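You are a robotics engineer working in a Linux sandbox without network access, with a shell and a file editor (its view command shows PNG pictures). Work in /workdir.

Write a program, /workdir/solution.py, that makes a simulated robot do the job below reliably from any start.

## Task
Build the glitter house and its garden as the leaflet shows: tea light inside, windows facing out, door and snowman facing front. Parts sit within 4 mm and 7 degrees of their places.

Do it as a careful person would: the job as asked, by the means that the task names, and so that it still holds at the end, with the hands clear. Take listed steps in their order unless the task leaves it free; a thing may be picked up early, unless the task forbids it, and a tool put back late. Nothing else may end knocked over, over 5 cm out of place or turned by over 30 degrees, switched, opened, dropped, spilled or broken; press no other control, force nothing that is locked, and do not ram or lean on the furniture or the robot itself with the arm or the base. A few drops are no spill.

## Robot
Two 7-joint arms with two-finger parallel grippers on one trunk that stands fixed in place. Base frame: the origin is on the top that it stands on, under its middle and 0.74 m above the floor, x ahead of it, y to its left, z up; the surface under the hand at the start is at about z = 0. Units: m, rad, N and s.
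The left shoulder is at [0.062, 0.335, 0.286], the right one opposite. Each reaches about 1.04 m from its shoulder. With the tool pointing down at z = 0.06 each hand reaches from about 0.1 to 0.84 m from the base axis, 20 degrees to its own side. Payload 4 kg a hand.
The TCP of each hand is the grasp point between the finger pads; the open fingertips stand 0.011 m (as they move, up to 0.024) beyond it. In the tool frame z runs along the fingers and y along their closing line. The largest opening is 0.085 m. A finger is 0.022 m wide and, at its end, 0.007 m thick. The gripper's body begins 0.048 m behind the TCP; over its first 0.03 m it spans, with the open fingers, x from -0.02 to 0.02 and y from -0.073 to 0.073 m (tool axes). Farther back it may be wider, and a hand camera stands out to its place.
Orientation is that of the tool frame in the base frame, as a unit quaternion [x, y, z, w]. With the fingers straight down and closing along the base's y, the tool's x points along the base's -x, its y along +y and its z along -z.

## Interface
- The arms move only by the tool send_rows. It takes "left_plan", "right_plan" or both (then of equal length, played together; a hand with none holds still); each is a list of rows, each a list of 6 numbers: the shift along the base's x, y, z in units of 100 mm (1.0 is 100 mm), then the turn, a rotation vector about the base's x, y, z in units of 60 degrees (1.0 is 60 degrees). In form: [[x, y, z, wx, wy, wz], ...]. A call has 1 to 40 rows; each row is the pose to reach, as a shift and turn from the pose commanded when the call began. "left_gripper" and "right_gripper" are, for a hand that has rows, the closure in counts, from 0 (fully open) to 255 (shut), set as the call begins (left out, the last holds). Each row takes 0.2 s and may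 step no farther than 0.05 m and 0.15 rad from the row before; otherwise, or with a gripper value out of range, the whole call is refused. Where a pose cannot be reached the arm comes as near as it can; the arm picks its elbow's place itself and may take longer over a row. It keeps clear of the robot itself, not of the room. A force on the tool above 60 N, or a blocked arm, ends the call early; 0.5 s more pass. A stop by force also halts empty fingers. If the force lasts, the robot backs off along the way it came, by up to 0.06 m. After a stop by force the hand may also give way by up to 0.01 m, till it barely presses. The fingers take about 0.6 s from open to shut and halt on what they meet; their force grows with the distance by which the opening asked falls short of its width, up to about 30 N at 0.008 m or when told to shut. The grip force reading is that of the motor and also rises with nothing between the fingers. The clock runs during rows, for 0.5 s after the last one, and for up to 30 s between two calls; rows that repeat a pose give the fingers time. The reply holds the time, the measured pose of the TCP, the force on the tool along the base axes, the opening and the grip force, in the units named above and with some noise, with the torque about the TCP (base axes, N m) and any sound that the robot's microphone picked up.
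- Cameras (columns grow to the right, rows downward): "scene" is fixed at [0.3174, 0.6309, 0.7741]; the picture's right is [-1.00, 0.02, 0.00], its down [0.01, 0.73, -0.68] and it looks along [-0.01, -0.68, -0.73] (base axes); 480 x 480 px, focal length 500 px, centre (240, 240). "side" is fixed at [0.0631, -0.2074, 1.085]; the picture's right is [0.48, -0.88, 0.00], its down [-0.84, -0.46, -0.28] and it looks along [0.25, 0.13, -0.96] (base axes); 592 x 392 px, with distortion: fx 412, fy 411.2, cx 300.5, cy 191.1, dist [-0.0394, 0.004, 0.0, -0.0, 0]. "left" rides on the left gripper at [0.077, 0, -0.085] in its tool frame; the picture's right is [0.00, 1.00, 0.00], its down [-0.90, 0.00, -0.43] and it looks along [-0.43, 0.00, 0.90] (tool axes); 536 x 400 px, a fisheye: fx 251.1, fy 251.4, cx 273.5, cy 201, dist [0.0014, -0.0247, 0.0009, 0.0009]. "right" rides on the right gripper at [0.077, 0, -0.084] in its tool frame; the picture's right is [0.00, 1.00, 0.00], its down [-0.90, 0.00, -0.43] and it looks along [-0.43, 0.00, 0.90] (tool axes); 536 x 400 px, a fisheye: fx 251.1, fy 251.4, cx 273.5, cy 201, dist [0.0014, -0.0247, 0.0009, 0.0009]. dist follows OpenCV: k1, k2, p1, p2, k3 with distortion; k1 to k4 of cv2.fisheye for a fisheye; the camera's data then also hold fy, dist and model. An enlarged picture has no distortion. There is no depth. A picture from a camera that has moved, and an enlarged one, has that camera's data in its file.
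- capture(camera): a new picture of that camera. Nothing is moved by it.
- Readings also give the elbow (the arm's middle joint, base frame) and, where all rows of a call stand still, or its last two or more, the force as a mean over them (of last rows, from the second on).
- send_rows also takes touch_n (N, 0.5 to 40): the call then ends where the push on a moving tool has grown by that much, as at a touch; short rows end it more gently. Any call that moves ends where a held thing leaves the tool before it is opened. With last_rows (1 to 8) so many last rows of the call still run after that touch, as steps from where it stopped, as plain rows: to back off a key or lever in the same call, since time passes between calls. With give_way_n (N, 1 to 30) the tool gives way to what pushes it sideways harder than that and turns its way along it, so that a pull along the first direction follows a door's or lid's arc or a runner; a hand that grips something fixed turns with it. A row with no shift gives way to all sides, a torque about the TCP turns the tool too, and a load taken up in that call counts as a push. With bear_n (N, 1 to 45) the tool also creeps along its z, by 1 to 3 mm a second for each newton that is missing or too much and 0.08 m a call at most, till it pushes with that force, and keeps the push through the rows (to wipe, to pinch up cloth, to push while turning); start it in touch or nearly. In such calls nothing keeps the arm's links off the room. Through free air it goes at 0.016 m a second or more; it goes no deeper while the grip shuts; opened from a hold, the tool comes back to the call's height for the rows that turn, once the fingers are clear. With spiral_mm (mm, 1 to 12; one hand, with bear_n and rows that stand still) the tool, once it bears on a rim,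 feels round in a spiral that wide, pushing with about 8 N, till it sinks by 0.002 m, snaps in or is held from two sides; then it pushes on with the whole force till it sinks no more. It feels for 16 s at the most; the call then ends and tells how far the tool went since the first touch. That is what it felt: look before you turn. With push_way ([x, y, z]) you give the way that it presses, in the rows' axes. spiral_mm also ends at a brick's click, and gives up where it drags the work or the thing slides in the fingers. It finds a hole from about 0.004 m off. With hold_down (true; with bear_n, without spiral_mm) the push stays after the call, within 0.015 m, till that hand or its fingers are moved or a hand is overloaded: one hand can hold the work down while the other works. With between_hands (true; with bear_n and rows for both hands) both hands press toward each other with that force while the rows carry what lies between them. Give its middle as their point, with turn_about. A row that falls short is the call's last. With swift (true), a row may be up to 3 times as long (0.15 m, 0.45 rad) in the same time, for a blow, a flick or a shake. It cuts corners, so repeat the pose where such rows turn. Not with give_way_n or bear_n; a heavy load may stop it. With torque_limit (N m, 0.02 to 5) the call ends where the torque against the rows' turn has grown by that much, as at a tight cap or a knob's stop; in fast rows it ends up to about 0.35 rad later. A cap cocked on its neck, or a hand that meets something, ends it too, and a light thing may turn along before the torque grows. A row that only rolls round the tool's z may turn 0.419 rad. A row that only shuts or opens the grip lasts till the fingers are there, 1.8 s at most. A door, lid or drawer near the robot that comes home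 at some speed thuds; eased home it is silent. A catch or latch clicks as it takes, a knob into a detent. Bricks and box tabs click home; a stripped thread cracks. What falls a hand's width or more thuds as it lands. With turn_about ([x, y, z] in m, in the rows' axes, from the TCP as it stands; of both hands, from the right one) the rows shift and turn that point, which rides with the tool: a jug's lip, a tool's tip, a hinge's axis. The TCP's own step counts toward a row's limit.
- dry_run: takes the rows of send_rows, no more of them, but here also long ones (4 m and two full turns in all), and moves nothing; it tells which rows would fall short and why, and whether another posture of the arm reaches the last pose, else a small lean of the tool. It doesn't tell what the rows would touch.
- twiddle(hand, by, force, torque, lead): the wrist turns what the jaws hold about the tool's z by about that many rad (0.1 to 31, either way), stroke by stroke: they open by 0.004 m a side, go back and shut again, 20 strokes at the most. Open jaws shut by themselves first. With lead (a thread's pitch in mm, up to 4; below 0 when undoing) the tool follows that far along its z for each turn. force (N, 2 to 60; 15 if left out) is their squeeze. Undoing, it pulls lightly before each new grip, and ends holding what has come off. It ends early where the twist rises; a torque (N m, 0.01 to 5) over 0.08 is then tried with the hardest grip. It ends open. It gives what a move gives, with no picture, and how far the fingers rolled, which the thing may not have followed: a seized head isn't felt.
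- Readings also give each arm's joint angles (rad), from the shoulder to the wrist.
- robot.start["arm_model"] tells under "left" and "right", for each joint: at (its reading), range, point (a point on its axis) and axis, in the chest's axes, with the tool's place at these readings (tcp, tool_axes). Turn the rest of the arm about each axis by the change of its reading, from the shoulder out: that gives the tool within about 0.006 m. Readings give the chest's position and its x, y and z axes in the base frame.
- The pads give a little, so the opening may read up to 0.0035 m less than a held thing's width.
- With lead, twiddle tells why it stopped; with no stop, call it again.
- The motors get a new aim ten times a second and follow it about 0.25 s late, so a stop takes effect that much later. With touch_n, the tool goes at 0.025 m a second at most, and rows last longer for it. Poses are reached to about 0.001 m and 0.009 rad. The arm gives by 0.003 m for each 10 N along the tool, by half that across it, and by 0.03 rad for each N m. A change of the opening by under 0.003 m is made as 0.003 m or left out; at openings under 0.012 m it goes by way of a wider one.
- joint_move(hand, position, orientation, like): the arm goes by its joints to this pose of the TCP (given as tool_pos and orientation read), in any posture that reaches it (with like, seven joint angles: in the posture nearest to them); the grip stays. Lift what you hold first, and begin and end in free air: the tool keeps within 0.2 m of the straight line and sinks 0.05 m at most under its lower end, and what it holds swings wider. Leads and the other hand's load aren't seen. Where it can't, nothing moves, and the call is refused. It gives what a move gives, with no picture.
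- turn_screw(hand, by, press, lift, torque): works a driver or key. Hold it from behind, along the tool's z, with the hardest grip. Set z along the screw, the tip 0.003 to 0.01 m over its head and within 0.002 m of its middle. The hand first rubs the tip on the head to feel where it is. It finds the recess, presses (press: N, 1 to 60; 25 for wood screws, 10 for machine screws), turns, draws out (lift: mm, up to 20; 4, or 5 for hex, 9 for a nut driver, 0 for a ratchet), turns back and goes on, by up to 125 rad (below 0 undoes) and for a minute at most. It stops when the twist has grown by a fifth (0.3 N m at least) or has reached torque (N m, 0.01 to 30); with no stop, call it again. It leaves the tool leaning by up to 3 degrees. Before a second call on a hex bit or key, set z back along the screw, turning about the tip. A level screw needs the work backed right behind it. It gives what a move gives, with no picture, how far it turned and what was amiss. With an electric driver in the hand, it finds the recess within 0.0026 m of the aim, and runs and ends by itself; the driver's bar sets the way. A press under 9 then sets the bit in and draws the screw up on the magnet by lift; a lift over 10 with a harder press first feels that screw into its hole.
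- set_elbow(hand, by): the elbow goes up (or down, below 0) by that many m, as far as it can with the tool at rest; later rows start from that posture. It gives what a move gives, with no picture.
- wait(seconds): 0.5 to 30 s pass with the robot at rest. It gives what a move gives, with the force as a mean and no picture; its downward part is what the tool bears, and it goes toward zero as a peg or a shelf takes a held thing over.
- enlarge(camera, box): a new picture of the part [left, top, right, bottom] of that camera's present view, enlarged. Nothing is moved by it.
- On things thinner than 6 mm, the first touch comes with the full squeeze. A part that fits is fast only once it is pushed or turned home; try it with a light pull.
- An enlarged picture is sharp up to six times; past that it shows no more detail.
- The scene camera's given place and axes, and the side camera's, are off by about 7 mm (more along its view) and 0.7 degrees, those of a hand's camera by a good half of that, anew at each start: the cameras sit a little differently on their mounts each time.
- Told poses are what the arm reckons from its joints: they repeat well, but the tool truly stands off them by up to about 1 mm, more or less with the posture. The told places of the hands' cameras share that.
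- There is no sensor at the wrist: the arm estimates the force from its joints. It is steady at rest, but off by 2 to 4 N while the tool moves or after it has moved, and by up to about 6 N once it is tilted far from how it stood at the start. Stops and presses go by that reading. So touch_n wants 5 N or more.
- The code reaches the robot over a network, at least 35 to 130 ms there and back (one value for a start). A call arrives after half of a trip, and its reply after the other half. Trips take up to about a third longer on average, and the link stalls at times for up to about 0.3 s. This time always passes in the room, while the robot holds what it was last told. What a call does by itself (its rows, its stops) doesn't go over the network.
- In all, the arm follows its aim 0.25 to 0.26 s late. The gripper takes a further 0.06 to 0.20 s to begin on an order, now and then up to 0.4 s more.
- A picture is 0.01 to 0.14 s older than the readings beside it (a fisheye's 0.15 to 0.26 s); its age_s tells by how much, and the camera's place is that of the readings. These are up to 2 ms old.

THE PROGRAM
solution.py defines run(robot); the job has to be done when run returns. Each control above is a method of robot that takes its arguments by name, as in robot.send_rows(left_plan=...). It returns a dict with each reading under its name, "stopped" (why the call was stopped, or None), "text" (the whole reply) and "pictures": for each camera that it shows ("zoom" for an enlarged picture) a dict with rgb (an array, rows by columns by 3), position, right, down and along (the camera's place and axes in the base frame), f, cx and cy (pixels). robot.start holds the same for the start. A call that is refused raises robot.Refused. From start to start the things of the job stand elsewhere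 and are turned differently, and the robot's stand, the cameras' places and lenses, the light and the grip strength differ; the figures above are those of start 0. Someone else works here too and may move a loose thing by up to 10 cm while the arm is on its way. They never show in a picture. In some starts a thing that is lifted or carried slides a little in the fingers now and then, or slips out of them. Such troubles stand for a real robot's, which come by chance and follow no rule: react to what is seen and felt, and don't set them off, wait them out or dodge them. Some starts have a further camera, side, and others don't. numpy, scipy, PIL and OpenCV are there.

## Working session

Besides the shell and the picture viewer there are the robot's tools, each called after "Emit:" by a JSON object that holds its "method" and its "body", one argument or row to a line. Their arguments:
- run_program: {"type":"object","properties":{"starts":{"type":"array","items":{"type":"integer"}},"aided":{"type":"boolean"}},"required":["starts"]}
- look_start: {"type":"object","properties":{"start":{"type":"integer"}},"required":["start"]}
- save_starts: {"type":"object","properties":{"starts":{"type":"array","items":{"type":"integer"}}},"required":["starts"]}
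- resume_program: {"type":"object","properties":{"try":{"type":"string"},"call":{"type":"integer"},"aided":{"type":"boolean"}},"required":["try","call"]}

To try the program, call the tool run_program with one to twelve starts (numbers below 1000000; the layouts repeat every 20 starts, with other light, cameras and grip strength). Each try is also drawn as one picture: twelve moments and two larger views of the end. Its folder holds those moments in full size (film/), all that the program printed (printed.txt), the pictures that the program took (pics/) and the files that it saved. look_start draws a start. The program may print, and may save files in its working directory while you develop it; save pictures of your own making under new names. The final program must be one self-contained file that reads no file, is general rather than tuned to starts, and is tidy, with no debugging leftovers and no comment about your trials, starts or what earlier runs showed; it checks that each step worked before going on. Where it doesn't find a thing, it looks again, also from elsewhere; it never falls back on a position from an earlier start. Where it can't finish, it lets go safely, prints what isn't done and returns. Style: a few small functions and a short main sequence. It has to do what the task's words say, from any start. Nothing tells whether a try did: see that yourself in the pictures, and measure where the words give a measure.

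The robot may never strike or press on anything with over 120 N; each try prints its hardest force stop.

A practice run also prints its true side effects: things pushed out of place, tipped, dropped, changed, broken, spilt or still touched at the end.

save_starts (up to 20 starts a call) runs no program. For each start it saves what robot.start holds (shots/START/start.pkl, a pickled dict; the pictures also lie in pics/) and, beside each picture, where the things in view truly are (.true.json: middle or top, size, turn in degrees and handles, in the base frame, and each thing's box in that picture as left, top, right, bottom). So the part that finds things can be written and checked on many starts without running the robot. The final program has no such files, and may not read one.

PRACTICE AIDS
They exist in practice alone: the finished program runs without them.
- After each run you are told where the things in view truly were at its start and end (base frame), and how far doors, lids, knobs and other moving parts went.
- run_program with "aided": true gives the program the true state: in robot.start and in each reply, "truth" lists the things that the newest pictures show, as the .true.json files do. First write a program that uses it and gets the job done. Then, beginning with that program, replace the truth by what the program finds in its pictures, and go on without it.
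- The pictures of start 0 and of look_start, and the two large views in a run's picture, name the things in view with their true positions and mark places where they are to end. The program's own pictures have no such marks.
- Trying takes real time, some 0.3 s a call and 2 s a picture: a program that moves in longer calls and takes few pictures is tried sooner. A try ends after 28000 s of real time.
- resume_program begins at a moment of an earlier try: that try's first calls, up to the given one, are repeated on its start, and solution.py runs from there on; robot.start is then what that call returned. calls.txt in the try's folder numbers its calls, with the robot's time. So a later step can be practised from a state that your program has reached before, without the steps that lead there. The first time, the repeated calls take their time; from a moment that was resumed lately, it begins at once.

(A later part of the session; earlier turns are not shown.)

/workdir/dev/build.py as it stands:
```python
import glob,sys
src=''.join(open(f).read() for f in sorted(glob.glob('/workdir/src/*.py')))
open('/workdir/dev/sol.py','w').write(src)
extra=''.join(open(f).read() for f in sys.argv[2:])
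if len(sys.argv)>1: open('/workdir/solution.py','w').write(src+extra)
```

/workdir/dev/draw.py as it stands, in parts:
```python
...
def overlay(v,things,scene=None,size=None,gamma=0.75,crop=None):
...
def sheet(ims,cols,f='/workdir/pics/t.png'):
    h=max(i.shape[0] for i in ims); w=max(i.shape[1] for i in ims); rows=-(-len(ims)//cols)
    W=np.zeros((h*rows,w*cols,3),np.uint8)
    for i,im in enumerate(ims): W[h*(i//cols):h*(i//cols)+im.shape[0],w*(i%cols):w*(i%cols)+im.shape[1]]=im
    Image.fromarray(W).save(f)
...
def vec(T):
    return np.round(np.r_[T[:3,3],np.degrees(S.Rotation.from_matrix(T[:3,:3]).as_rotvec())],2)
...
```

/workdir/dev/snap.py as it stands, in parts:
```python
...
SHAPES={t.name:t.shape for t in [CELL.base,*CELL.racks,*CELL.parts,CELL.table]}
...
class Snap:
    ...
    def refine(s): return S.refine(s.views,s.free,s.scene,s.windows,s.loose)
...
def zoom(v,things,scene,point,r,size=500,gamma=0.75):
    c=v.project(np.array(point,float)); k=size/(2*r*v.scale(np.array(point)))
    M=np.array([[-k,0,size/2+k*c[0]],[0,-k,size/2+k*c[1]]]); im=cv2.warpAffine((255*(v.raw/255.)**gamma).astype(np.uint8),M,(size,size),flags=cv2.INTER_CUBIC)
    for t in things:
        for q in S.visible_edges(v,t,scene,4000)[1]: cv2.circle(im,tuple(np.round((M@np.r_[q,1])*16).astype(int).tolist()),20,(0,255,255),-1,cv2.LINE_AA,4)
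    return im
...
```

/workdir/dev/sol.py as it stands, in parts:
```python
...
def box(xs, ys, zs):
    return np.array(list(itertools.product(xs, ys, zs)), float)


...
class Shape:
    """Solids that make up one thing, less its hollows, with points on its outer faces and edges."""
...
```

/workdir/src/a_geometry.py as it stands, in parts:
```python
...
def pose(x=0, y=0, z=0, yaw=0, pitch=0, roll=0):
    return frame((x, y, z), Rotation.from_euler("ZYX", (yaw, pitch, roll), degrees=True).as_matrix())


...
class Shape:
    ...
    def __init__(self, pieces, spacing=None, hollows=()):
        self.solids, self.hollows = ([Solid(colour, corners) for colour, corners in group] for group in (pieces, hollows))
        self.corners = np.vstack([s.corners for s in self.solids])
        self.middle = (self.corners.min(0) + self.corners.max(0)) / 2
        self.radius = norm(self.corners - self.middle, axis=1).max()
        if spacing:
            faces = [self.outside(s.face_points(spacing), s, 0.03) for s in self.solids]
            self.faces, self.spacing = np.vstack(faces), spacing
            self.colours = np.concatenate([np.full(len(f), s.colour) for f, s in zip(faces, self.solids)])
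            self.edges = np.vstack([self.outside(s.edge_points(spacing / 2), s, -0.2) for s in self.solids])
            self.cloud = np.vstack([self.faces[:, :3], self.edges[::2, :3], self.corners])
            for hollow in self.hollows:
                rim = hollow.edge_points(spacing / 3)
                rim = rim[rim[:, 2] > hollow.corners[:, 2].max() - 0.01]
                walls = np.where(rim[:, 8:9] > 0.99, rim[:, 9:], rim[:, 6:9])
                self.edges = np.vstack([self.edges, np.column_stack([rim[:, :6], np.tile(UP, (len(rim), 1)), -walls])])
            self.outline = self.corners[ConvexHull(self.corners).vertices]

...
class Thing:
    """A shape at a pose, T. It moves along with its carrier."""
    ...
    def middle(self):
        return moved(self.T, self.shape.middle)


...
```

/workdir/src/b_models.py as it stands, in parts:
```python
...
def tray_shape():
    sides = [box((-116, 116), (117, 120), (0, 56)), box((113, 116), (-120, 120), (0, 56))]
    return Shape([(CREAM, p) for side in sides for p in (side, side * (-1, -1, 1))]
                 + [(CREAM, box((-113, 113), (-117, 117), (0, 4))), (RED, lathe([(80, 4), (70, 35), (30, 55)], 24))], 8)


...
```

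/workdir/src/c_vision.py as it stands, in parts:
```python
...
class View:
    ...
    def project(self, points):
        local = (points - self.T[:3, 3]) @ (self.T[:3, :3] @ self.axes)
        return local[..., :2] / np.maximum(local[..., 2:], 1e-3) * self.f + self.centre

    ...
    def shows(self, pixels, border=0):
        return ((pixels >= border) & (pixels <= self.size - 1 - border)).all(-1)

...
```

```bash
cd /workdir && python3 - <<'EOF'
import sys; sys.path.insert(0,'/workdir/dev')
from snap import *
from collections import Counter
for n in ('back wall','door wall','left fence'): print(n,Counter(SHAPES[n].colours.tolist()))
EOF
tail -8 runs/011_start15/log.txt | cut -c1-200; tail -5 runs/011_start15/calls.txt; sed -n 52,88p runs/011_start13/log.txt | cut -c1-210;  grep "examine.*\(True\|False\)\|spot" runs/011_start3/log.txt | cut -c1-170
```

```text
back wall Counter({1: 118})
door wall Counter({1: 118, 0: 68})
left fence Counter({9: 812})
 107  210.1 install tea light DONE off [2.3, 0.8]
 112  217.4 choose back wall left on base lean 0/0 grip [0.0, 0.0, 99.0]
 115  219.7   #9 check wall rack 0.72 d[0.9, -1.5, -0.0, 0.0, 0.0, 0.1]  | back wall 0.96 d[0.1, 0.1, 0.1, -0.4, 0.2, 0.1] true[-1.3, -0.9, 0.4] y-83.0/-83 t0/0.4
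 119  225.2   send_rows left gap 3.3 F [-2.0, -1.7, 0.9] z 117.8  
 120  226.8 pick back wall
 123  235.5 place RAISED Trouble the arm fell short
 123  235.5 install RAISED Trouble the arm fell short
 123  235.5 END real 262 cpu 46
119 225.2 s send_rows
120 226.8 s send_rows
121 227.0 s dry_run
122 232.9 s send_rows
123 235.5 s send_rows
 116  243.0   #9 check wall rack 0.73 d[-0.4, 0.2, -0.0, 0.0, 0.0, 0.1]  | back wall 0.91 d[0.0, 0.1, 0.1, -0.1, 0.1, -0.1] true[-0.6, 1.1, 0.4] y-90.0/-90 t0/0.1
 120  248.9   send_rows left gap 2.8 F [0.1, 1.3, -0.1] z 118.1  
 121  250.5 pick back wall
 128  262.9   #10 measure base 0.87 d[-0.1, -0.9, -0.8, 0.0, -0.0, -0.1]  | back wall 0.93 d[-2.6, -0.0, -0.3, -0.0, 0.3, 0.1] true[0.3, 1.3, 0.9] y94.0/94 t0/0.5 cam[0.9, -0.9, -0.5, 0.1, 0.0, 0.1]
 131  267.7   send_rows left gap 2.8 F [0.9, 1.1, 1.6] z 119.2  
 133  267.7   #11 measure base 0.82 d[-0.0, -0.3, -0.1, 0.0, -0.0, 0.1]  | back wall 0.85 d[0.0, 0.3, 0.4, -0.1, 0.1, 0.1] true[0.0, 1.4, 0.5] y94.0/94 t0/0.3 cam[0.8, -0.5, -0.4, 0.1, 0.0, 0.1]
 135  271.7 place back wall
 137  271.7   #12 install back wall 0.85 d[-3.6, 0.6, 3.5, -1.4, -3.5, 0.4] true[0.6, 8.8, -2.8] y94.0/94 t2/3.5
 143  281.4 choose back wall right on base lean 4/0 grip [0.0, 0.0, 99.0]
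 147  288.9   #13 check base 0.92 d[1.1, 0.7, 0.2, -0.0, 0.0, 0.1]  | back wall 0.64 d[0.0, -0.7, 0.0, 0.0, 0.1, -0.7] true[-0.1, 8.6, -2.9] y94.0/93 t2/3.5
 151  294.7   send_rows right gap 2.8 F [1.4, 2.8, 1.8] z 122.7  
 152  296.3 pick back wall
 158  303.6   #14 measure base 0.82 d[-0.4, 0.2, 0.6, -0.0, 0.0, -0.1]  | back wall 0.89 d[5.0, 0.1, -1.8, 0.2, 3.0, 0.1] true[-0.4, 0.7, -1.4] y94.0/94 t3/3.2 cam[-0.5, -0.1, 0.5, 0.0, -0.0, -0.1]
 161  308.3   send_rows right gap 2.8 F [-1.1, 2.5, 6.2] z 122.5  
 163  308.3   #15 measure base 0.87 d[0.2, -0.3, 0.0, -0.0, 0.0, -0.0]  | back wall 0.92 d[-0.1, 0.4, -0.4, 0.1, -0.4, -0.0] true[-0.6, 0.9, -0.9] y93.0/93 t0/0.4 cam[-0.6, -0.1, 0.5, -0.0, -0.0, -0.0]
 165  312.8 place back wall
 167  312.8   #16 install back wall 0.86 d[0.9, -0.2, 1.3, 1.7, 0.2, 0.3] true[-0.5, -0.3, -2.1] y94.0/94 t2/2.0
 173  322.5 choose back wall right on base lean 2/0 grip [0.0, 0.0, 99.0]
 177  329.3   #17 check base 0.92 d[0.1, 0.1, -0.0, 0.0, -0.0, 0.0]  | back wall 0.96 d[-0.1, -0.0, 0.1, 0.1, -0.1, 0.1] true[-0.6, -0.1, -2.2] y94.0/94 t2/2.1
 181  335.2   send_rows right gap 3.2 F [-1.0, 1.2, 2.3] z 122.3  
 182  336.8 pick back wall
 188  343.9   #18 measure base 0.89 d[-0.3, 0.0, 0.1, -0.0, 0.0, -0.0]  | back wall 0.81 d[-1.1, -0.1, -1.9, 0.2, 0.2, -0.1] true[-0.2, 0.5, -0.8] y94.0/94 t0/0.6 cam[-0.6, 0.0, 0.5, 0.0, -0.0, -0.0]
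 191  348.8   send_rows right gap 3.2 F [0.3, 1.9, 4.3] z 122.1 stopped in row 8 (right hand): the force on the tool changed by as much as was asked; the commanded pose now lies on the row's line, as far along 
 193  348.8   #19 measure base 0.87 d[0.2, 0.2, 0.3, -0.0, 0.0, 0.0]  | back wall 0.75 d[0.1, -0.4, 0.6, -0.1, 0.0, -0.0] true[-0.6, 0.2, -1.0] y94.0/94 t0/0.2 cam[-0.6, 0.1, 0.5, -0.0, -0.0, -0.1]
 195  352.8 place back wall
 197  352.8   #20 install back wall 0.90 d[-0.5, -0.0, -0.8, 0.4, -0.4, 0.0] true[-1.1, 1.0, -0.2] y94.0/94 t0/0.4
 197  352.8 install back wall DONE off [0.5, 0.6]
 203  362.8 choose door wall left on base lean 15/15 grip [0.0, 0.0, 101.0]
 207  370.3   #21 check wall rack 0.72 d[-0.1, 0.4, 0.0, 0.0, 0.0, -0.1]  | door wall 0.77 d[0.1, -0.4, 0.0, 0.1, 0.2, -0.0] true[-0.1, 0.8, 0.5] y-90.0/-90 t0/0.2
 211  376.2   send_rows left gap 2.8 F [0.3, 0.5, 0.2] z 121.1  
 212  377.9 pick door wall
 218  386.6   #22 measure base 0.69 d[-0.9, -0.8, -0.3, 0.0, -0.0, -0.1]  | door wall 0.78 d[-1.1, -0.0, -0.5, 0.1, -0.1, -0.1] true[0.0, 1.2, 0.1] y-87.0/-87 t0/0.2 cam[0.2, -0.6, -0.3, 0.0, -0.0, 0.1]
 221  390.9   send_rows left gap 3.2 F [1.0, 0.8, 0.8] z 134.3 stopped in row 5 (left hand): the force on the tool changed by as much as was asked; the commanded pose now lies on the row's line, as far along as
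 223  390.9   #23 measure base 0.69 d[0.2, 0.1, -0.3, -0.0, 0.0, -0.0]  | door wall 0.72 d[0.6, -0.4, -0.9, -0.3, -0.3, -0.1] true[-0.2, 1.0, 0.9] y-86.0/-86 t0/0.6 cam[0.2, -0.7, -0.1, 0.1, 0.0, 0.1]
 227  393.7   #24 measure base 0.73 d[-0.1, -0.3, -0.4, -0.0, -0.0, 0.0]  | door wall 0.81 d[0.3, 0.0, 0.4, 0.3, 0.1, 0.1] true[0.2, 0.9, -0.1] y-86.0/-86 t1/0.2 cam[0.6, -0.6, -0.6, 0.1, 0.0, 0.1]
 230  398.6   send_rows left gap 3.2 F [0.7, 2.5, 4.4] z 122.1  
 232  398.6   #25 measure base 0.70 d[-0.3, -0.1, -0.1, -0.0, -0.0, -0.0]  | door wall 0.69 d[0.4, -0.5, 0.8, -0.1, 0.3, -0.2] true[1.2, 2.8, -0.1] y-86.0/-86 t0/0.2 cam[0.4, -0.6, -0.4, 0.0, 0.0, 0.1]
  49   82.1 spot base 0.85 [372.5, -2.8, 0.0, -0.0, -0.0, -92.5]
  49   82.1 spot leaflet 0.75 [499.2, -45.2, 0.0, 0.0, 0.0, -79.7]
  49   82.1 spot tray 0.35 [320.3, -626.9, 0.0, -0.0, -0.0, -100.2]
  49   82.1 spot tree rack 0.29 [337.2, -294.6, 0.0, -0.0, -0.0, -90.1]
  49   82.1 spot wall rack 0.49 [347.4, 292.8, 0.0, -0.0, -0.0, -90.4]
  49   82.1 spot roof 0.83 [394.9, -367.0, 15.4, -1.6, 4.3, -132.0]
  49   82.1 spot tea light 0.65 [277.6, 189.9, 18.7, -3.6, 2.3, -179.2]
  49   82.1 spot snowman body 0.53 [304.9, -511.1, 0.5, 0.6, -10.4, 86.1]
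  49   82.1 spot snowman head 0.36 [168.0, -151.7, 0.6, -0.0, 5.9, -58.7]
  55  120.5 examine roof True col 0.66 [396.2, -369.3, 18.4, -0.3, -0.1, -132.0] true[-0.4, -0.8, 0.1] y-132.0/-132 t0/0.3
  64  136.1 examine tea light True col 0.62 [277.9, 189.7, 17.7, 0.7, 0.7, -49.8] true[1.0, 0.6, 0.8] y-97.0/-50 t0/1.0
  73  155.0 examine snowman body False col 0.38 [315.9, -494.2, 0.5, 38.2, -4.6, 50.7] true[-254.8, 316.2, 5.0] y-136.0/47 t0/37.2
  73  155.0 spot snowman body 0.56 [307.0, -510.2, 0.5, 8.6, -6.3, 42.9]
  79  166.9 examine snowman body False col 0.52 [335.1, -491.4, 1.2, 44.8, -9.6, -5.2] true[-264.6, 316.3, 6.7] y-136.0/-8 t0/45.8
  79  166.9 spot snowman body 0.59 [293.9, -509.3, 8.7, 60.7, 50.2, 58.1]
  85  179.2 examine snowman body False col 0.46 [328.7, -492.7, 1.2, 42.8, -11.6, -13.7] true[-256.2, 316.5, 6.2] y-136.0/-17 t0/44.2
  85  179.2 spot snowman body 0.65 [330.0, -512.6, 0.6, 8.4, 10.0, -105.9]
  91  191.4 examine snowman body False col 0.41 [325.6, -500.7, 6.4, 22.3, 0.3, 11.2] true[-260.6, 317.9, -4.1] y-136.0/11 t0/22.3
  97  201.6 spot snowman body 0.46 [400.9, -488.2, 5.1, 65.3, -0.2, 3.2]
 103  213.8 examine snowman body False col 0.34 [382.8, -518.0, 0.0, 13.6, -1.0, 64.2] true[-319.4, 330.8, 1.1] y-136.0/64 t0/12.9
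 103  213.8 spot snowman body 0.62 [401.5, -519.6, 0.6, 10.8, -5.0, 74.6]
 109  225.3 examine snowman body False col 0.50 [372.1, -497.9, 9.4, 74.7, 37.2, 31.6] true[-323.5, 322.8, 12.2] y-136.0/45 t0/82.1
 109  225.3 spot snowman body 0.68 [387.9, -518.7, 0.6, 12.3, 8.7, -142.3]
 115  237.0 examine snowman body False col 0.47 [395.5, -487.4, 4.5, 60.6, -5.8, 14.9] true[-330.5, 316.8, 8.5] y-136.0/10 t0/60.7
 163  300.4 spot snowman body 0.48 [301.6, -508.1, 0.6, 10.6, -6.3, 58.7]
 169  311.7 examine snowman body False col 0.73 [326.4, -512.7, 0.7, 9.5, -5.2, 39.4] true[-259.7, 325.1, 0.3] y-136.0/39 t0/10.6
 169  311.7 spot snowman body 0.60 [312.0, -510.8, 0.5, 9.8, -5.5, 71.9]
 175  324.0 examine snowman body False col 0.45 [329.6, -492.2, 0.4, 40.9, -12.8, 52.4] true[-266.4, 316.1, 6.2] y-136.0/47 t0/41.3
 175  324.0 spot snowman body 0.68 [324.3, -512.7, 0.6, 10.3, 9.8, -137.6]
 181  336.2 examine snowman body False col 0.40 [283.3, -507.9, 11.1, 66.7, 62.2, 53.2] true[-241.1, 321.6, 12.6] y-136.0/76 t0/86.9
```

```bash
cd /workdir && sed -i 's/self.outside(s.face_points(spacing), s, 0.03)/self.outside(s.face_points(spacing), s, 0.01)/' src/a_geometry.py && python3 dev/build.py && python3 - <<'EOF'
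import sys; sys.path.insert(0,'/workdir/dev')
from snap import *
s=Snap('011_start3',0); t=S.Thing('tray',S.tray_shape(),S.pose(322,-632,0,-90))
ims=[]
for i,v in enumerate(s.views):
    if v.shows(v.project(t.middle()),-60) and i>6: ims.append(overlay(v,[t],[t],500))
body=S.Thing('b',SHAPES['snowman body'],S.pose(66,-192,0.5))
for i,v in enumerate(s.views):
    if v.shows(v.project(body.middle()),0): ims.append(zoom(v,[],[],body.middle(),120)); print(i)
sheet(ims,3)
EOF
```

```text
9
13
```

View /workdir/pics/t.png

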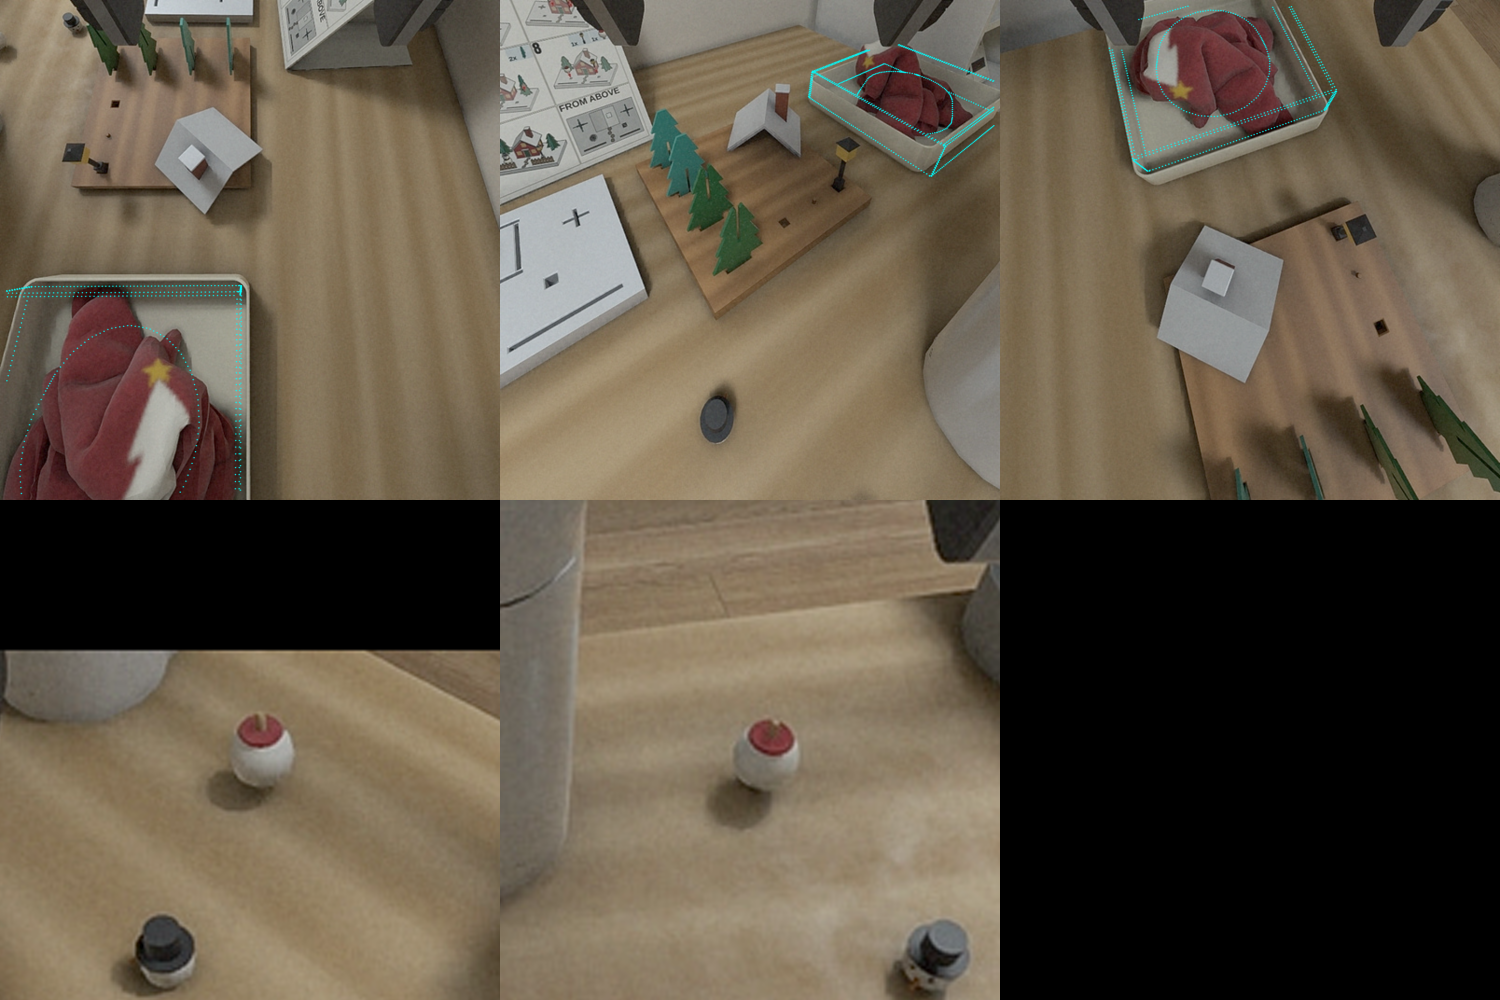

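```bash
cd /workdir && cat > dev/t_tray.py <<'EOF'
from snap import *
def tray(w,d,h,tp=0):
    sides=[np.vstack([S.box((-w+10,w-10),(d-3,d),(h,)),S.box((-w+10,w-10),(d-3-tp,d-tp),(0,))]),np.vstack([S.box((w-3,w),(-d+10,d-10),(h,)),S.box((w-3-tp,w-tp),(-d+10,d-10),(0,))])]
    return S.Shape([(S.CREAM,p) for side in sides for p in (side,side*(-1,-1,1))]+[(S.CREAM,S.box((3-w+tp,w-3-tp),(3-d+tp,d-3-tp),(0,4)))],8)
for run,c in (('011_start3',(322,-632)),('011_start15',(322,-582)))[int(sys.argv[1]):][:1]:
    s=Snap(run,0); s.refine(); t=S.Thing('tray',None); res=[]
    vs=[v for v in s.views if v.shows(v.project(np.array([*c,30.])),-60)]
    for w in (116,124,132,140):
        for d in (112,118,124):
            for h,tp in ((50,0),(60,0),(70,0),(50,6),(60,6),(70,6)):
                t.shape=tray(w,d,h,tp); t.T=S.pose(c[0],c[1]+128-w,0,-90); sh=S.refine(vs,[(t,(30,30,0,0,0,1))],[],(12,6,3))[0]; res.append((round(float(sh),2),w,d,h,tp,vec(t.T)[[0,1,5]].round().tolist()))
    print(*sorted(res)[-6:],sep='\n')
    _,w,d,h,tp,p=max(res); t.shape=tray(w,d,h,tp); t.T=S.pose(p[0],p[1],0,p[2]); sheet([overlay(v,[t],[t],500) for v in vs[-3:]],3,f'/workdir/pics/t{sys.argv[1]}.png')
EOF
export OMP_NUM_THREADS=1; python3 dev/t_tray.py 0 > /tmp/a.txt & python3 dev/t_tray.py 1; wait; cat /tmp/a.txt
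```

```text
(0.45, 140, 118, 50, 6, [327.0, -589.0, -90.0])
(0.45, 140, 124, 50, 6, [321.0, -589.0, -90.0])
(0.46, 132, 118, 50, 6, [327.0, -582.0, -90.0])
(0.46, 140, 112, 50, 0, [331.0, -590.0, -90.0])
(0.47, 116, 112, 50, 0, [331.0, -566.0, -90.0])
(0.47, 132, 124, 50, 6, [321.0, -582.0, -90.0])
(0.55, 116, 118, 50, 6, [329.0, -612.0, -90.0])
(0.56, 132, 118, 50, 6, [329.0, -628.0, -90.0])
(0.56, 132, 124, 50, 0, [323.0, -632.0, -90.0])
(0.56, 140, 118, 50, 0, [329.0, -639.0, -90.0])
(0.56, 140, 118, 50, 6, [329.0, -636.0, -90.0])
(0.56, 140, 124, 50, 0, [323.0, -639.0, -90.0])
```

View /workdir/pics/t0.png

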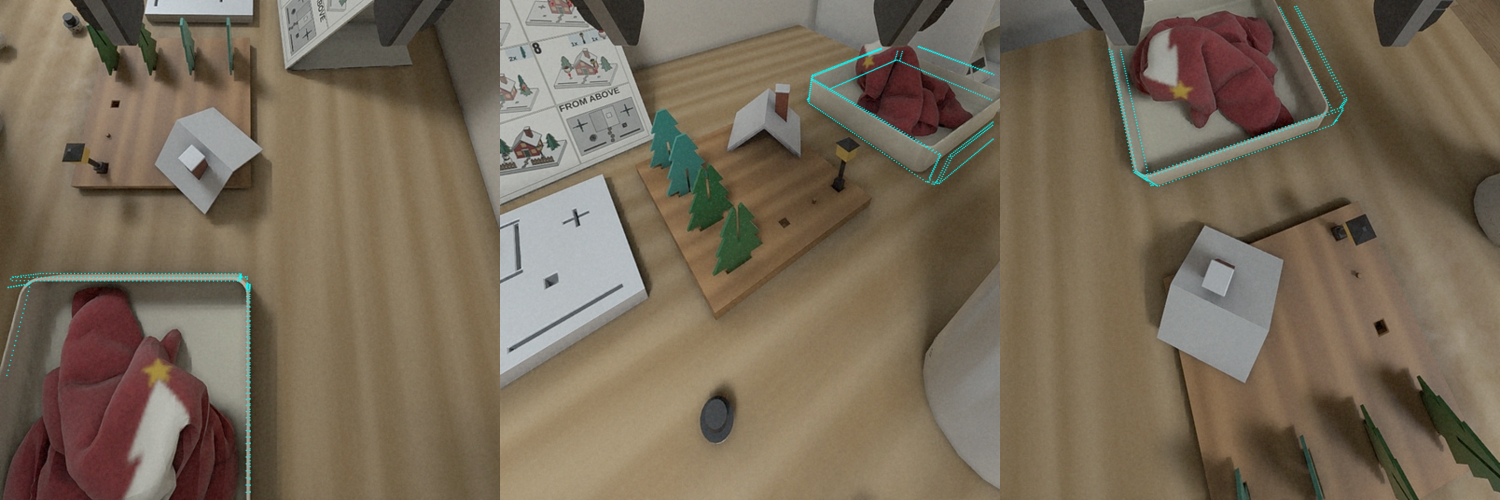

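```bash
cd /workdir && ls && wc -l src/*.py && cat src/a_geometry.py src/b_models.py
```

```text
dev
pics
runs
shots
solution.py
src
start0
  216 src/a_geometry.py
  178 src/b_models.py
  267 src/c_vision.py
  155 src/d_robot.py
   62 src/e_routes.py
  162 src/f_finding.py
  156 src/g_building.py
 1196 total
"""Builds the glitter house and its garden in the leaflet's order.

Every thing is modelled as a few convex solids. The hand cameras find the things by matching these models
to their pictures, and grips and paths are chosen by testing a model of the hand against them.
Lengths are in mm, angles in degrees unless said otherwise, poses are 4 x 4 matrices.
"""
import heapq
import itertools
from collections import Counter, namedtuple
from functools import lru_cache

import cv2
import numpy as np
from numpy.linalg import inv, norm
from scipy.spatial import ConvexHull
from scipy.spatial.transform import Rotation

UP = np.array([0.0, 0.0, 1.0])


class Trouble(Exception):
    """A step did not work out."""


class Lost(Trouble):
    """A thing is not where it was thought to be."""


# ---------------------------------------------------------------- geometry

def frame(position, rotation=np.eye(3)):
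    T = np.eye(4)
    T[:3, :3], T[:3, 3] = rotation, position
    return T


def pose(x=0, y=0, z=0, yaw=0, pitch=0, roll=0):
    return frame((x, y, z), Rotation.from_euler("ZYX", (yaw, pitch, roll), degrees=True).as_matrix())


def nudge(d):
    """The pose of a shift d[:3] and a rotation vector d[3:]."""
    return frame(d[:3], cv2.Rodrigues(np.radians(d[3:]))[0])


def shifted(T, by):
    return frame(T[:3, 3] + by, T[:3, :3])


def moved(T, points):
    return points @ T[:3, :3].T + T[:3, 3]


def unit(v):
    return v / (norm(v, axis=-1, keepdims=True) + 1e-12)


def angle(a, b):
    return np.degrees(np.arccos(np.clip(np.sum(a * b, axis=-1), -1, 1)))


def turn_between(A, B):
    return np.degrees(Rotation.from_matrix(A[:3, :3].T @ B[:3, :3]).magnitude())


def box(xs, ys, zs):
    return np.array(list(itertools.product(xs, ys, zs)), float)


def plate(outline, ys=(-1.5, 1.5)):
    return np.array([(x, y, z) for x, z in outline for y in ys], float)


def lathe(profile, sides=18, at=(0, 0)):
    turns = np.arange(sides) * 2 * np.pi / sides
    return np.array([(at[0] + r * np.cos(t), at[1] + r * np.sin(t), z) for r, z in profile for t in turns])


def mirrored(points):
    return points * (-1, 1, 1)


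def rod(a, b, radius):
    along = unit(np.subtract(b, a))
    side = unit(np.cross(along, (0.31, 0.83, 0.46)))
    ring = lathe([(radius, 0)], 10) @ np.array([side, np.cross(along, side), along])
    return np.vstack([ring + a, ring + b])


class Solid:
    """A convex body of one colour, as the planes of its faces."""

    def __init__(self, colour, corners):
        self.colour, self.corners, self.hull = colour, corners, ConvexHull(corners)
        _, first = np.unique(np.round(self.hull.equations, 4), axis=0, return_index=True)
        self.planes = self.hull.equations[first]
        self.middle = (corners.min(0) + corners.max(0)) / 2
        self.radius = norm(corners - self.middle, axis=1).max()

    def distance(self, points):
        return (points @ self.planes[:, :3].T + self.planes[:, 3]).max(1)

    def pierce(self, origin, rays):
        """Where rays enter each plane and where they leave it."""
        slope = rays @ self.planes[:, :3].T + 1e-12
        reach = -(self.planes[:, :3] @ origin + self.planes[:, 3]) / slope
        return np.where(slope < 0, reach, -np.inf), np.where(slope > 0, reach, np.inf)

    def edge_points(self, spacing):
        """Rows of: point, direction, and the normals of the two faces that meet there."""
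        rows, normals = [], self.hull.equations[:, :3]
        for i, corners in enumerate(self.hull.simplices):
            for k, j in enumerate(self.hull.neighbors[i]):
                a, b = self.corners[np.delete(corners, k)]
                if j > i and normals[i] @ normals[j] < 0.9999 and norm(b - a) > 0.5:
                    n = max(1, round(norm(b - a) / spacing))
                    rows += [[*(a + (b - a) * (s + 0.5) / n), *unit(b - a), *normals[i], *normals[j]] for s in range(n)]
        return np.array(rows)

    def face_points(self, spacing):
        """Rows of: point and normal, spread evenly over the surface."""
        a, b, c = self.corners[self.hull.simplices].transpose(1, 0, 2)
        area = np.cumsum(norm(np.cross(b - a, c - a), axis=1) / 2)
        k = np.arange(max(1, round(area[-1] / spacing ** 2)))
        face = np.searchsorted(area, (k + 0.5) / len(k) * area[-1])
        u, v = np.sqrt(k * 0.7548777 % 1)[:, None], (k * 0.5698403 % 1)[:, None]
        return np.hstack([(1 - u) * a[face] + u * (1 - v) * b[face] + u * v * c[face], self.hull.equations[face, :3]])


class Shape:
    """Solids that make up one thing, less its hollows, with points on its outer faces and edges."""

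    def __init__(self, pieces, spacing=None, hollows=()):
        self.solids, self.hollows = ([Solid(colour, corners) for colour, corners in group] for group in (pieces, hollows))
        self.corners = np.vstack([s.corners for s in self.solids])
        self.middle = (self.corners.min(0) + self.corners.max(0)) / 2
        self.radius = norm(self.corners - self.middle, axis=1).max()
        if spacing:
            faces = [self.outside(s.face_points(spacing), s, 0.01) for s in self.solids]
            self.faces, self.spacing = np.vstack(faces), spacing
            self.colours = np.concatenate([np.full(len(f), s.colour) for f, s in zip(faces, self.solids)])
            self.edges = np.vstack([self.outside(s.edge_points(spacing / 2), s, -0.2) for s in self.solids])
            self.cloud = np.vstack([self.faces[:, :3], self.edges[::2, :3], self.corners])
            for hollow in self.hollows:
                rim = hollow.edge_points(spacing / 3)
                rim = rim[rim[:, 2] > hollow.corners[:, 2].max() - 0.01]
                walls = np.where(rim[:, 8:9] > 0.99, rim[:, 9:], rim[:, 6:9])
                self.edges = np.vstack([self.edges, np.column_stack([rim[:, :6], np.tile(UP, (len(rim), 1)), -walls])])
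            self.outline = self.corners[ConvexHull(self.corners).vertices]

    def outside(self, rows, own, margin):
        for solid in self.solids:
            if solid is not own and len(rows):
                rows = rows[solid.distance(rows[:, :3]) > margin]
        return rows

    def distance(self, other, T, limit):
        """The distance, up to a limit, to another shape at the pose T."""
        middle, points = moved(T, other.middle), None
        if norm(middle - self.middle) < self.radius + other.radius + limit:
            for solid in self.solids:
                if solid.distance(middle[None])[0] < other.radius + limit:
                    points = moved(T, other.cloud) if points is None else points
                    limit = min(limit, solid.distance(points).min())
        return limit


class Thing:
    """A shape at a pose, T. It moves along with its carrier."""

    rests, freedom = None, (10, 10, 0, 0, 0, 4)

    def __init__(self, name, shape, T=np.eye(4), carrier=None):
        self.name, self.shape = name, shape
        self.put(T, carrier)

    def put(self, T, carrier=None):
        self.carrier, self.local = carrier, T if carrier is None else inv(carrier.T) @ T

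    T = property(lambda self: self.local if self.carrier is None else self.carrier.T @ self.local,
                 lambda self, T: self.put(T, self.carrier))

    def rides_on(self, other):
        return self.carrier is other or isinstance(self.carrier, Thing) and self.carrier.rides_on(other)

    def pose_on(self, other):
        return self.local if self.carrier is other else self.carrier.pose_on(other) @ self.local

    def middle(self):
        return moved(self.T, self.shape.middle)


def cast(origin, rays, things):
    """First hits of unit rays: their distance, colour and normal."""
    reach, colour, normal = np.full(len(rays), np.inf), np.full(len(rays), UNKNOWN), np.zeros((len(rays), 3))

    def passing(o, d, body):
        to = body.middle - o
        return np.flatnonzero(d @ to > np.sqrt(to @ to - body.radius ** 2) if to @ to > body.radius ** 2 else np.ones(len(d)))

    for thing in things:
        R, o, d = thing.T[:3, :3], moved(inv(thing.T), origin), rays @ thing.T[:3, :3]
        near, hits = passing(o, d, thing.shape), np.zeros(len(rays), bool)
        for solid in thing.shape.solids if len(near) else ():
            k = near[passing(o, d[near], solid)]
            if len(k):
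                entries, exits = solid.pierce(o, d[k])
                hit = (0 < entries.max(1)) & (entries.max(1) < np.minimum(exits.min(1), reach[k]))
                k, entries = k[hit], entries[hit]
                hits[k], reach[k], colour[k], normal[k] = True, entries.max(1), solid.colour, solid.planes[entries.argmax(1), :3] @ R.T
        for hollow in thing.shape.hollows if hits.any() else ():
            k = np.flatnonzero(hits)[passing(o, d[hits], hollow)]
            k = k[hollow.distance(o + d[k] * reach[k, None]) < 0.01]
            exits = hollow.pierce(o, d[k])[1]
            reach[k], colour[k], normal[k] = exits.min(1), hollow.colour, -hollow.planes[exits.argmin(1), :3] @ R.T
    return reach, colour, normal

# ---------------------------------------------------------------- the kit

WHITE, CREAM, BEIGE, RED, BRICK, GREEN, TEAL, BLACK, AMBER, BROWN, WOOD, RACK, SLOT, ROBOT, UNKNOWN = range(15)

BASE_TOP, SLOT_FLOOR, RACK_TOP, RACK_SLOT_FLOOR = 20.0, 7.0, 18.0, 6.0
BOARDS = ("base", "wall rack", "tree rack")
GABLE = [(-45, 0), (45, 0), (45, 74), (0, 119), (-45, 74)]


def rack_shape(width, depth):
    return Shape([(RACK, box((-width / 2, width / 2), (-depth / 2, depth / 2), (0, RACK_TOP)))], 5)


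def leaflet_shape():
    return Shape([(CREAM, np.array([(x, y, z) for x in (-212, 212) for y, z in ((0, 0), (148, 257), (200, 0))]))], 10)


def tray_shape():
    sides = [box((-116, 116), (117, 120), (0, 56)), box((113, 116), (-120, 120), (0, 56))]
    return Shape([(CREAM, p) for side in sides for p in (side, side * (-1, -1, 1))]
                 + [(CREAM, box((-113, 113), (-117, 117), (0, 4))), (RED, lathe([(80, 4), (70, 35), (30, 55)], 24))], 8)


def base_shape():
    slots = [(0, -2, 90.6, 3.6), (0, 66, 90.6, 3.6), (-42.5, 32, 3.6, 60.6), (42.5, 32, 3.6, 60.6),
             (-100, 40, 26.6, 3.6), (-100, 40, 3.6, 26.6), (100, 34, 26.6, 3.6), (100, 34, 3.6, 26.6),
             (-78, -70, 90.6, 3.6), (78, -70, 90.6, 3.6), (-72, -30, 8.6, 8.6), (68, -28, 10.6, 10.6)]

    def cavity(x, y, dx, dy, *levels):
        return np.vstack([box((x - dx / 2 - wider, x + dx / 2 + wider), (y - dy / 2 - wider, y + dy / 2 + wider), (z,)) for wider, z in levels])

    chamfers = [(WHITE, cavity(*slot, (0, BASE_TOP - 1.2), (1.2, BASE_TOP))) for slot in slots]
    return Shape([(WHITE, box((-140, 140), (-85, 85), (0, BASE_TOP))), (WHITE, lathe([(23.1, 20), (23.1, 25.8)], 24, (0, 32)))], 5,
                 chamfers + [(SLOT, cavity(*slot, (0, SLOT_FLOOR), (0, BASE_TOP - 1.2))) for slot in slots])


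def painted(colour, xs, zs, layer):
    return colour, box(xs, (-1.5 - 0.02 * layer, -1.48 - 0.02 * layer), zs)


def wall_shape(outline, windows, extras=()):
    panes = [painted(colour, (x - 9 + rim, x + 9 - rim), (z - 11 + rim, z + 11 - rim), 1 + rim / 2)
             for x, z in windows for colour, rim in ((CREAM, 0), (AMBER, 2))]
    return Shape([(CREAM, plate(outline, (-1.48, 1.48))), (RED, plate(outline, (-1.5, -1.48))), (BEIGE, plate(outline, (1.48, 1.5))),
                  *panes, *extras], 3)


def door_wall_shape():
    return wall_shape(GABLE, [(-29.5, 42), (29.5, 42), (0, 86)], [
        painted(CREAM, (-12, 12), (13, 55), 1), painted(GREEN, (-10, 10), (15, 53), 2), (WHITE, box((-15, 15), (-9.5, -1.5), (57, 60)))])


def tree_shape(colour, slot_from_top):
    tiers = [(0, 13, 22, 13), (22, 29, 48, 17), (48, 23.5, 52, 21.7), (52, 21.7, 74, 12), (74, 18, 102, 5.5)]
    pieces = []
    for z0, w0, z1, w1 in tiers:
        if (z0 >= 52) == slot_from_top:
            half = plate([(1.8, z0), (w0, z0), (w1, z1), (1.8, z1)])
            pieces += [half, mirrored(half)]
        else:
            pieces.append(plate([(-w0, z0), (w0, z0), (w1, z1), (-w1, z1)]))
    return Shape([(colour, p) for p in pieces], 3)


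def fence_shape():
    pickets = [plate([(x - 4, 18), (x + 4, 18), (x + 4, 41), (x, 46), (x - 4, 41)]) for x in np.linspace(-41, 41, 7)]
    rails = [box((-45, 45), (-1.5, 1.5), zs) for zs in ((0, 18), (31, 37))]
    return Shape([(BROWN, p) for p in pickets + rails], 3)


def roof_shape():
    slope = plate([(0, 52), (52, 0), (52, 4.2), (0, 56.2)], (-44, 44))
    ribs = [plate([(0, 46.5), (46.5, 0), (52, 0), (0, 52)], ys) for ys in ((-42, -39), (39, 42))]
    halves = [(WHITE, p) for half in [slope] + ribs for p in (half, mirrored(half))]
    return Shape(halves + [(BRICK, plate([(13, 43.2), (31, 25.2), (31, 78), (13, 78)], (-1, 17))),
                           (WHITE, box((12, 32), (-2, 18), (78, 81)))], 3)


def lamp_shape():
    def square(*levels):
        return np.vstack([box((-h, h), (-h, h), (z,)) for h, z in levels])
    return Shape([(BLACK, square((5, 0), (5, 26))), (BLACK, square((2.5, 26), (2.5, 67))),
                  (AMBER, square((8, 67), (8, 83))), (BLACK, square((10, 83), (10, 84), (2, 93)))], 2)


def tea_light_shape():
    return Shape([(CREAM, lathe([(18.3, 0), (19, 0.7), (19, 17.3), (18.3, 18)], 24)),
                  (AMBER, lathe([(2.5, 18), (4.5, 23), (3.8, 29), (1, 37)], 10))], 2)


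def body_shape():
    return Shape([(WOOD, lathe([(3, 0), (4, 1), (4, 11.5)], 12)), (WOOD, lathe([(2.5, 40), (2.5, 47), (1.6, 49)], 12)),
                  (CREAM, lathe([(9.8, 11.5), (13.8, 17.5), (15, 24), (13.8, 30.5), (9.5, 37)])),
                  (RED, lathe([(10.8, 37), (10, 40)]))], 1.6)


def head_shape():
    return Shape([(CREAM, lathe([(6.5, 0), (10, 4), (11, 9), (10.3, 13.5), (8.3, 17.2)])),
                  (BLACK, lathe([(12, 17.2), (12, 19)])), (BLACK, lathe([(7.5, 19), (7.5, 30)])),
                  (AMBER, moved(pose(z=9, roll=90), lathe([(2, 10.5), (0.3, 17)], 8)))], 1.4)



Grip = namedtuple("Grip", "T width cost")


def fingertip(gap):
    """How far the fingers reach beyond the TCP."""
    return 24.5 - 57.15 + np.sqrt(57.15 ** 2 - (gap / 2 - 6) ** 2)


def pinches(width, lowest, across=(0,), leans=range(-45, 46, 15), spins=(0,), at=(0, 0), cost=0):
    """Poses of the hand on an upright part, with the pads reaching down to the lowest level."""
    grips = []
    for x, lean, spin, flip in itertools.product(across, leans, spins, (0, 180)):
        pad = pose(x, 0, lowest + 11 * (abs(np.sin(np.radians(lean))) + np.cos(np.radians(lean))), pitch=180 + lean)
        grips.append(Grip(pose(*at, yaw=spin) @ pad @ pose(z=11 - fingertip(width), yaw=flip), width, cost + (lean / 15) ** 2 + abs(x) / 6))
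    return grips


class Part(Thing):
    """A piece of the kit: where it sits on its support, by which turns it may sit there, and how it can be gripped.

    rests lists how it may lie about: the tilt of its axis, and by how much it may be rolled about that.
    """

    def __init__(self, name, shape, support, seat, grips, turns=(0,), rests=((90, 0), (-90, 0)), rack=None, slot=np.eye(4)):
        super().__init__(name, shape, slot, rack)
        self.support, self.seats, self.grips, self.rests = support, [seat @ pose(yaw=turn) for turn in turns], grips, rests
        self.round, self.spare_slots = len(turns) > 4, []
        self.freedom = (4, 4, 4, 5, 5, 0 if self.round else 6)

    def level(self):
        """The turn about its own axis that makes a grip close level on a round part, however it lies."""
        return pose(yaw=np.degrees(np.arctan2(self.T[2, 1], self.T[2, 0])) if self.rests[1][0] > 45 else 0)

    def offset(self, support, seat):
        """By how many mm and degrees it is off a seat."""
        goal = support.T @ seat
        turn = angle(self.T[:3, 2], goal[:3, 2]) if self.round else turn_between(self.T, goal)
        return norm(self.middle() - moved(goal, self.shape.middle)), turn

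    def seated(self):
        return any(shift < 3.5 and turn < 6 for shift, turn in (self.offset(self.support, seat) for seat in self.seats))


def kit(base, wall_rack, tree_rack):
    """The parts in the leaflet's order."""
    around, side = range(0, 360, 30), [(-30, 0), (30, 0), (30, 72), (-30, 72)]

    def racked(name, shape, seat, grips, rack, slot, turns=(0,), support=base):
        return Part(name, shape, support, seat, grips, turns, rack=rack, slot=pose(*slot, RACK_SLOT_FLOOR))

    def slot(x, y, yaw=0):
        return pose(x, y, SLOT_FLOOR, yaw)

    light = Part("tea light", tea_light_shape(), base, pose(0, 32, BASE_TOP),
                 pinches(38, 8.5, (0, 4), (0, 15, 30, 45, 60), around), around, [(0, 0), (90, 0), (133, 0)])
    gables = [racked("back wall", wall_shape(GABLE, [(-20, 45), (20, 45)]), slot(0, 66, 180), pinches(3, 88), wall_rack, (-51, 91)),
              racked("door wall", door_wall_shape(), slot(0, -2), pinches(3, 88), wall_rack, (-51, 39))]
    sides = [racked(f"{name} wall", wall_shape(side, [(-14, 45), (14, 45)]), slot(42.5 * sign, 32, 90 * sign), pinches(3, 52, (0, -7, 7)),
                    wall_rack, (61, y)) for name, sign, y in (("left", -1, 39), ("right", 1, 91))]
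    roof = Part("roof", roof_shape(), base, pose(0, 32, 74.5), pinches(20, 60, spins=(0, 90), at=(22, 8)), rests=[(0, 0), (11, 180)])
    greens = [racked(f"{name} green tree half", tree_shape(GREEN, True), slot(*at), pinches(3, 72), tree_rack, (-68.5, y), (0, 180))
              for name, at, y in (("left", (-100, 40), -84.5), ("right", (100, 34), -28.5))]
    teals = [racked(f"{name} teal tree half", tree_shape(TEAL, False), np.eye(4), pinches(3, 68, (-16.5, 16.5)), tree_rack, (-68.5, y),
                    (90, -90), green) for name, green, y in zip(("left", "right"), greens, (27.5, 83.5))]
    lamp = racked("street lamp", lamp_shape(), slot(68, -28), pinches(20, 68, spins=(0, 90)), tree_rack, (87.5, -74.5), (0, 180, 90, -90))
    body = Part("snowman body", body_shape(), base, pose(-72, -30, 8.5),
                pinches(30, 16, (0,), (0, 15, 30, 45, 60), around), around, [(0, 0), (90, 0)])
    head = Part("snowman head", head_shape(), body, pose(z=40), pinches(15, 20, (0, 3, 6), (0, 15, 30, 45, 60), around),
                rests=[(0, 0), (85, 180)])
    fences = [racked(f"{name} fence", fence_shape(), slot(x, -70), pinches(3, 24, (0, -14, 14, -27, 27, -36, 36)), wall_rack, (-51, y), (0, 180))
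              for name, x, y in (("left", -78, -21), ("right", 78, -76))]
    for fence in fences:
        fence.spare_slots = [gable.local for gable in gables]
    return [light, *gables, *sides, roof, *greens, *teals, lamp, body, head, *fences]
```

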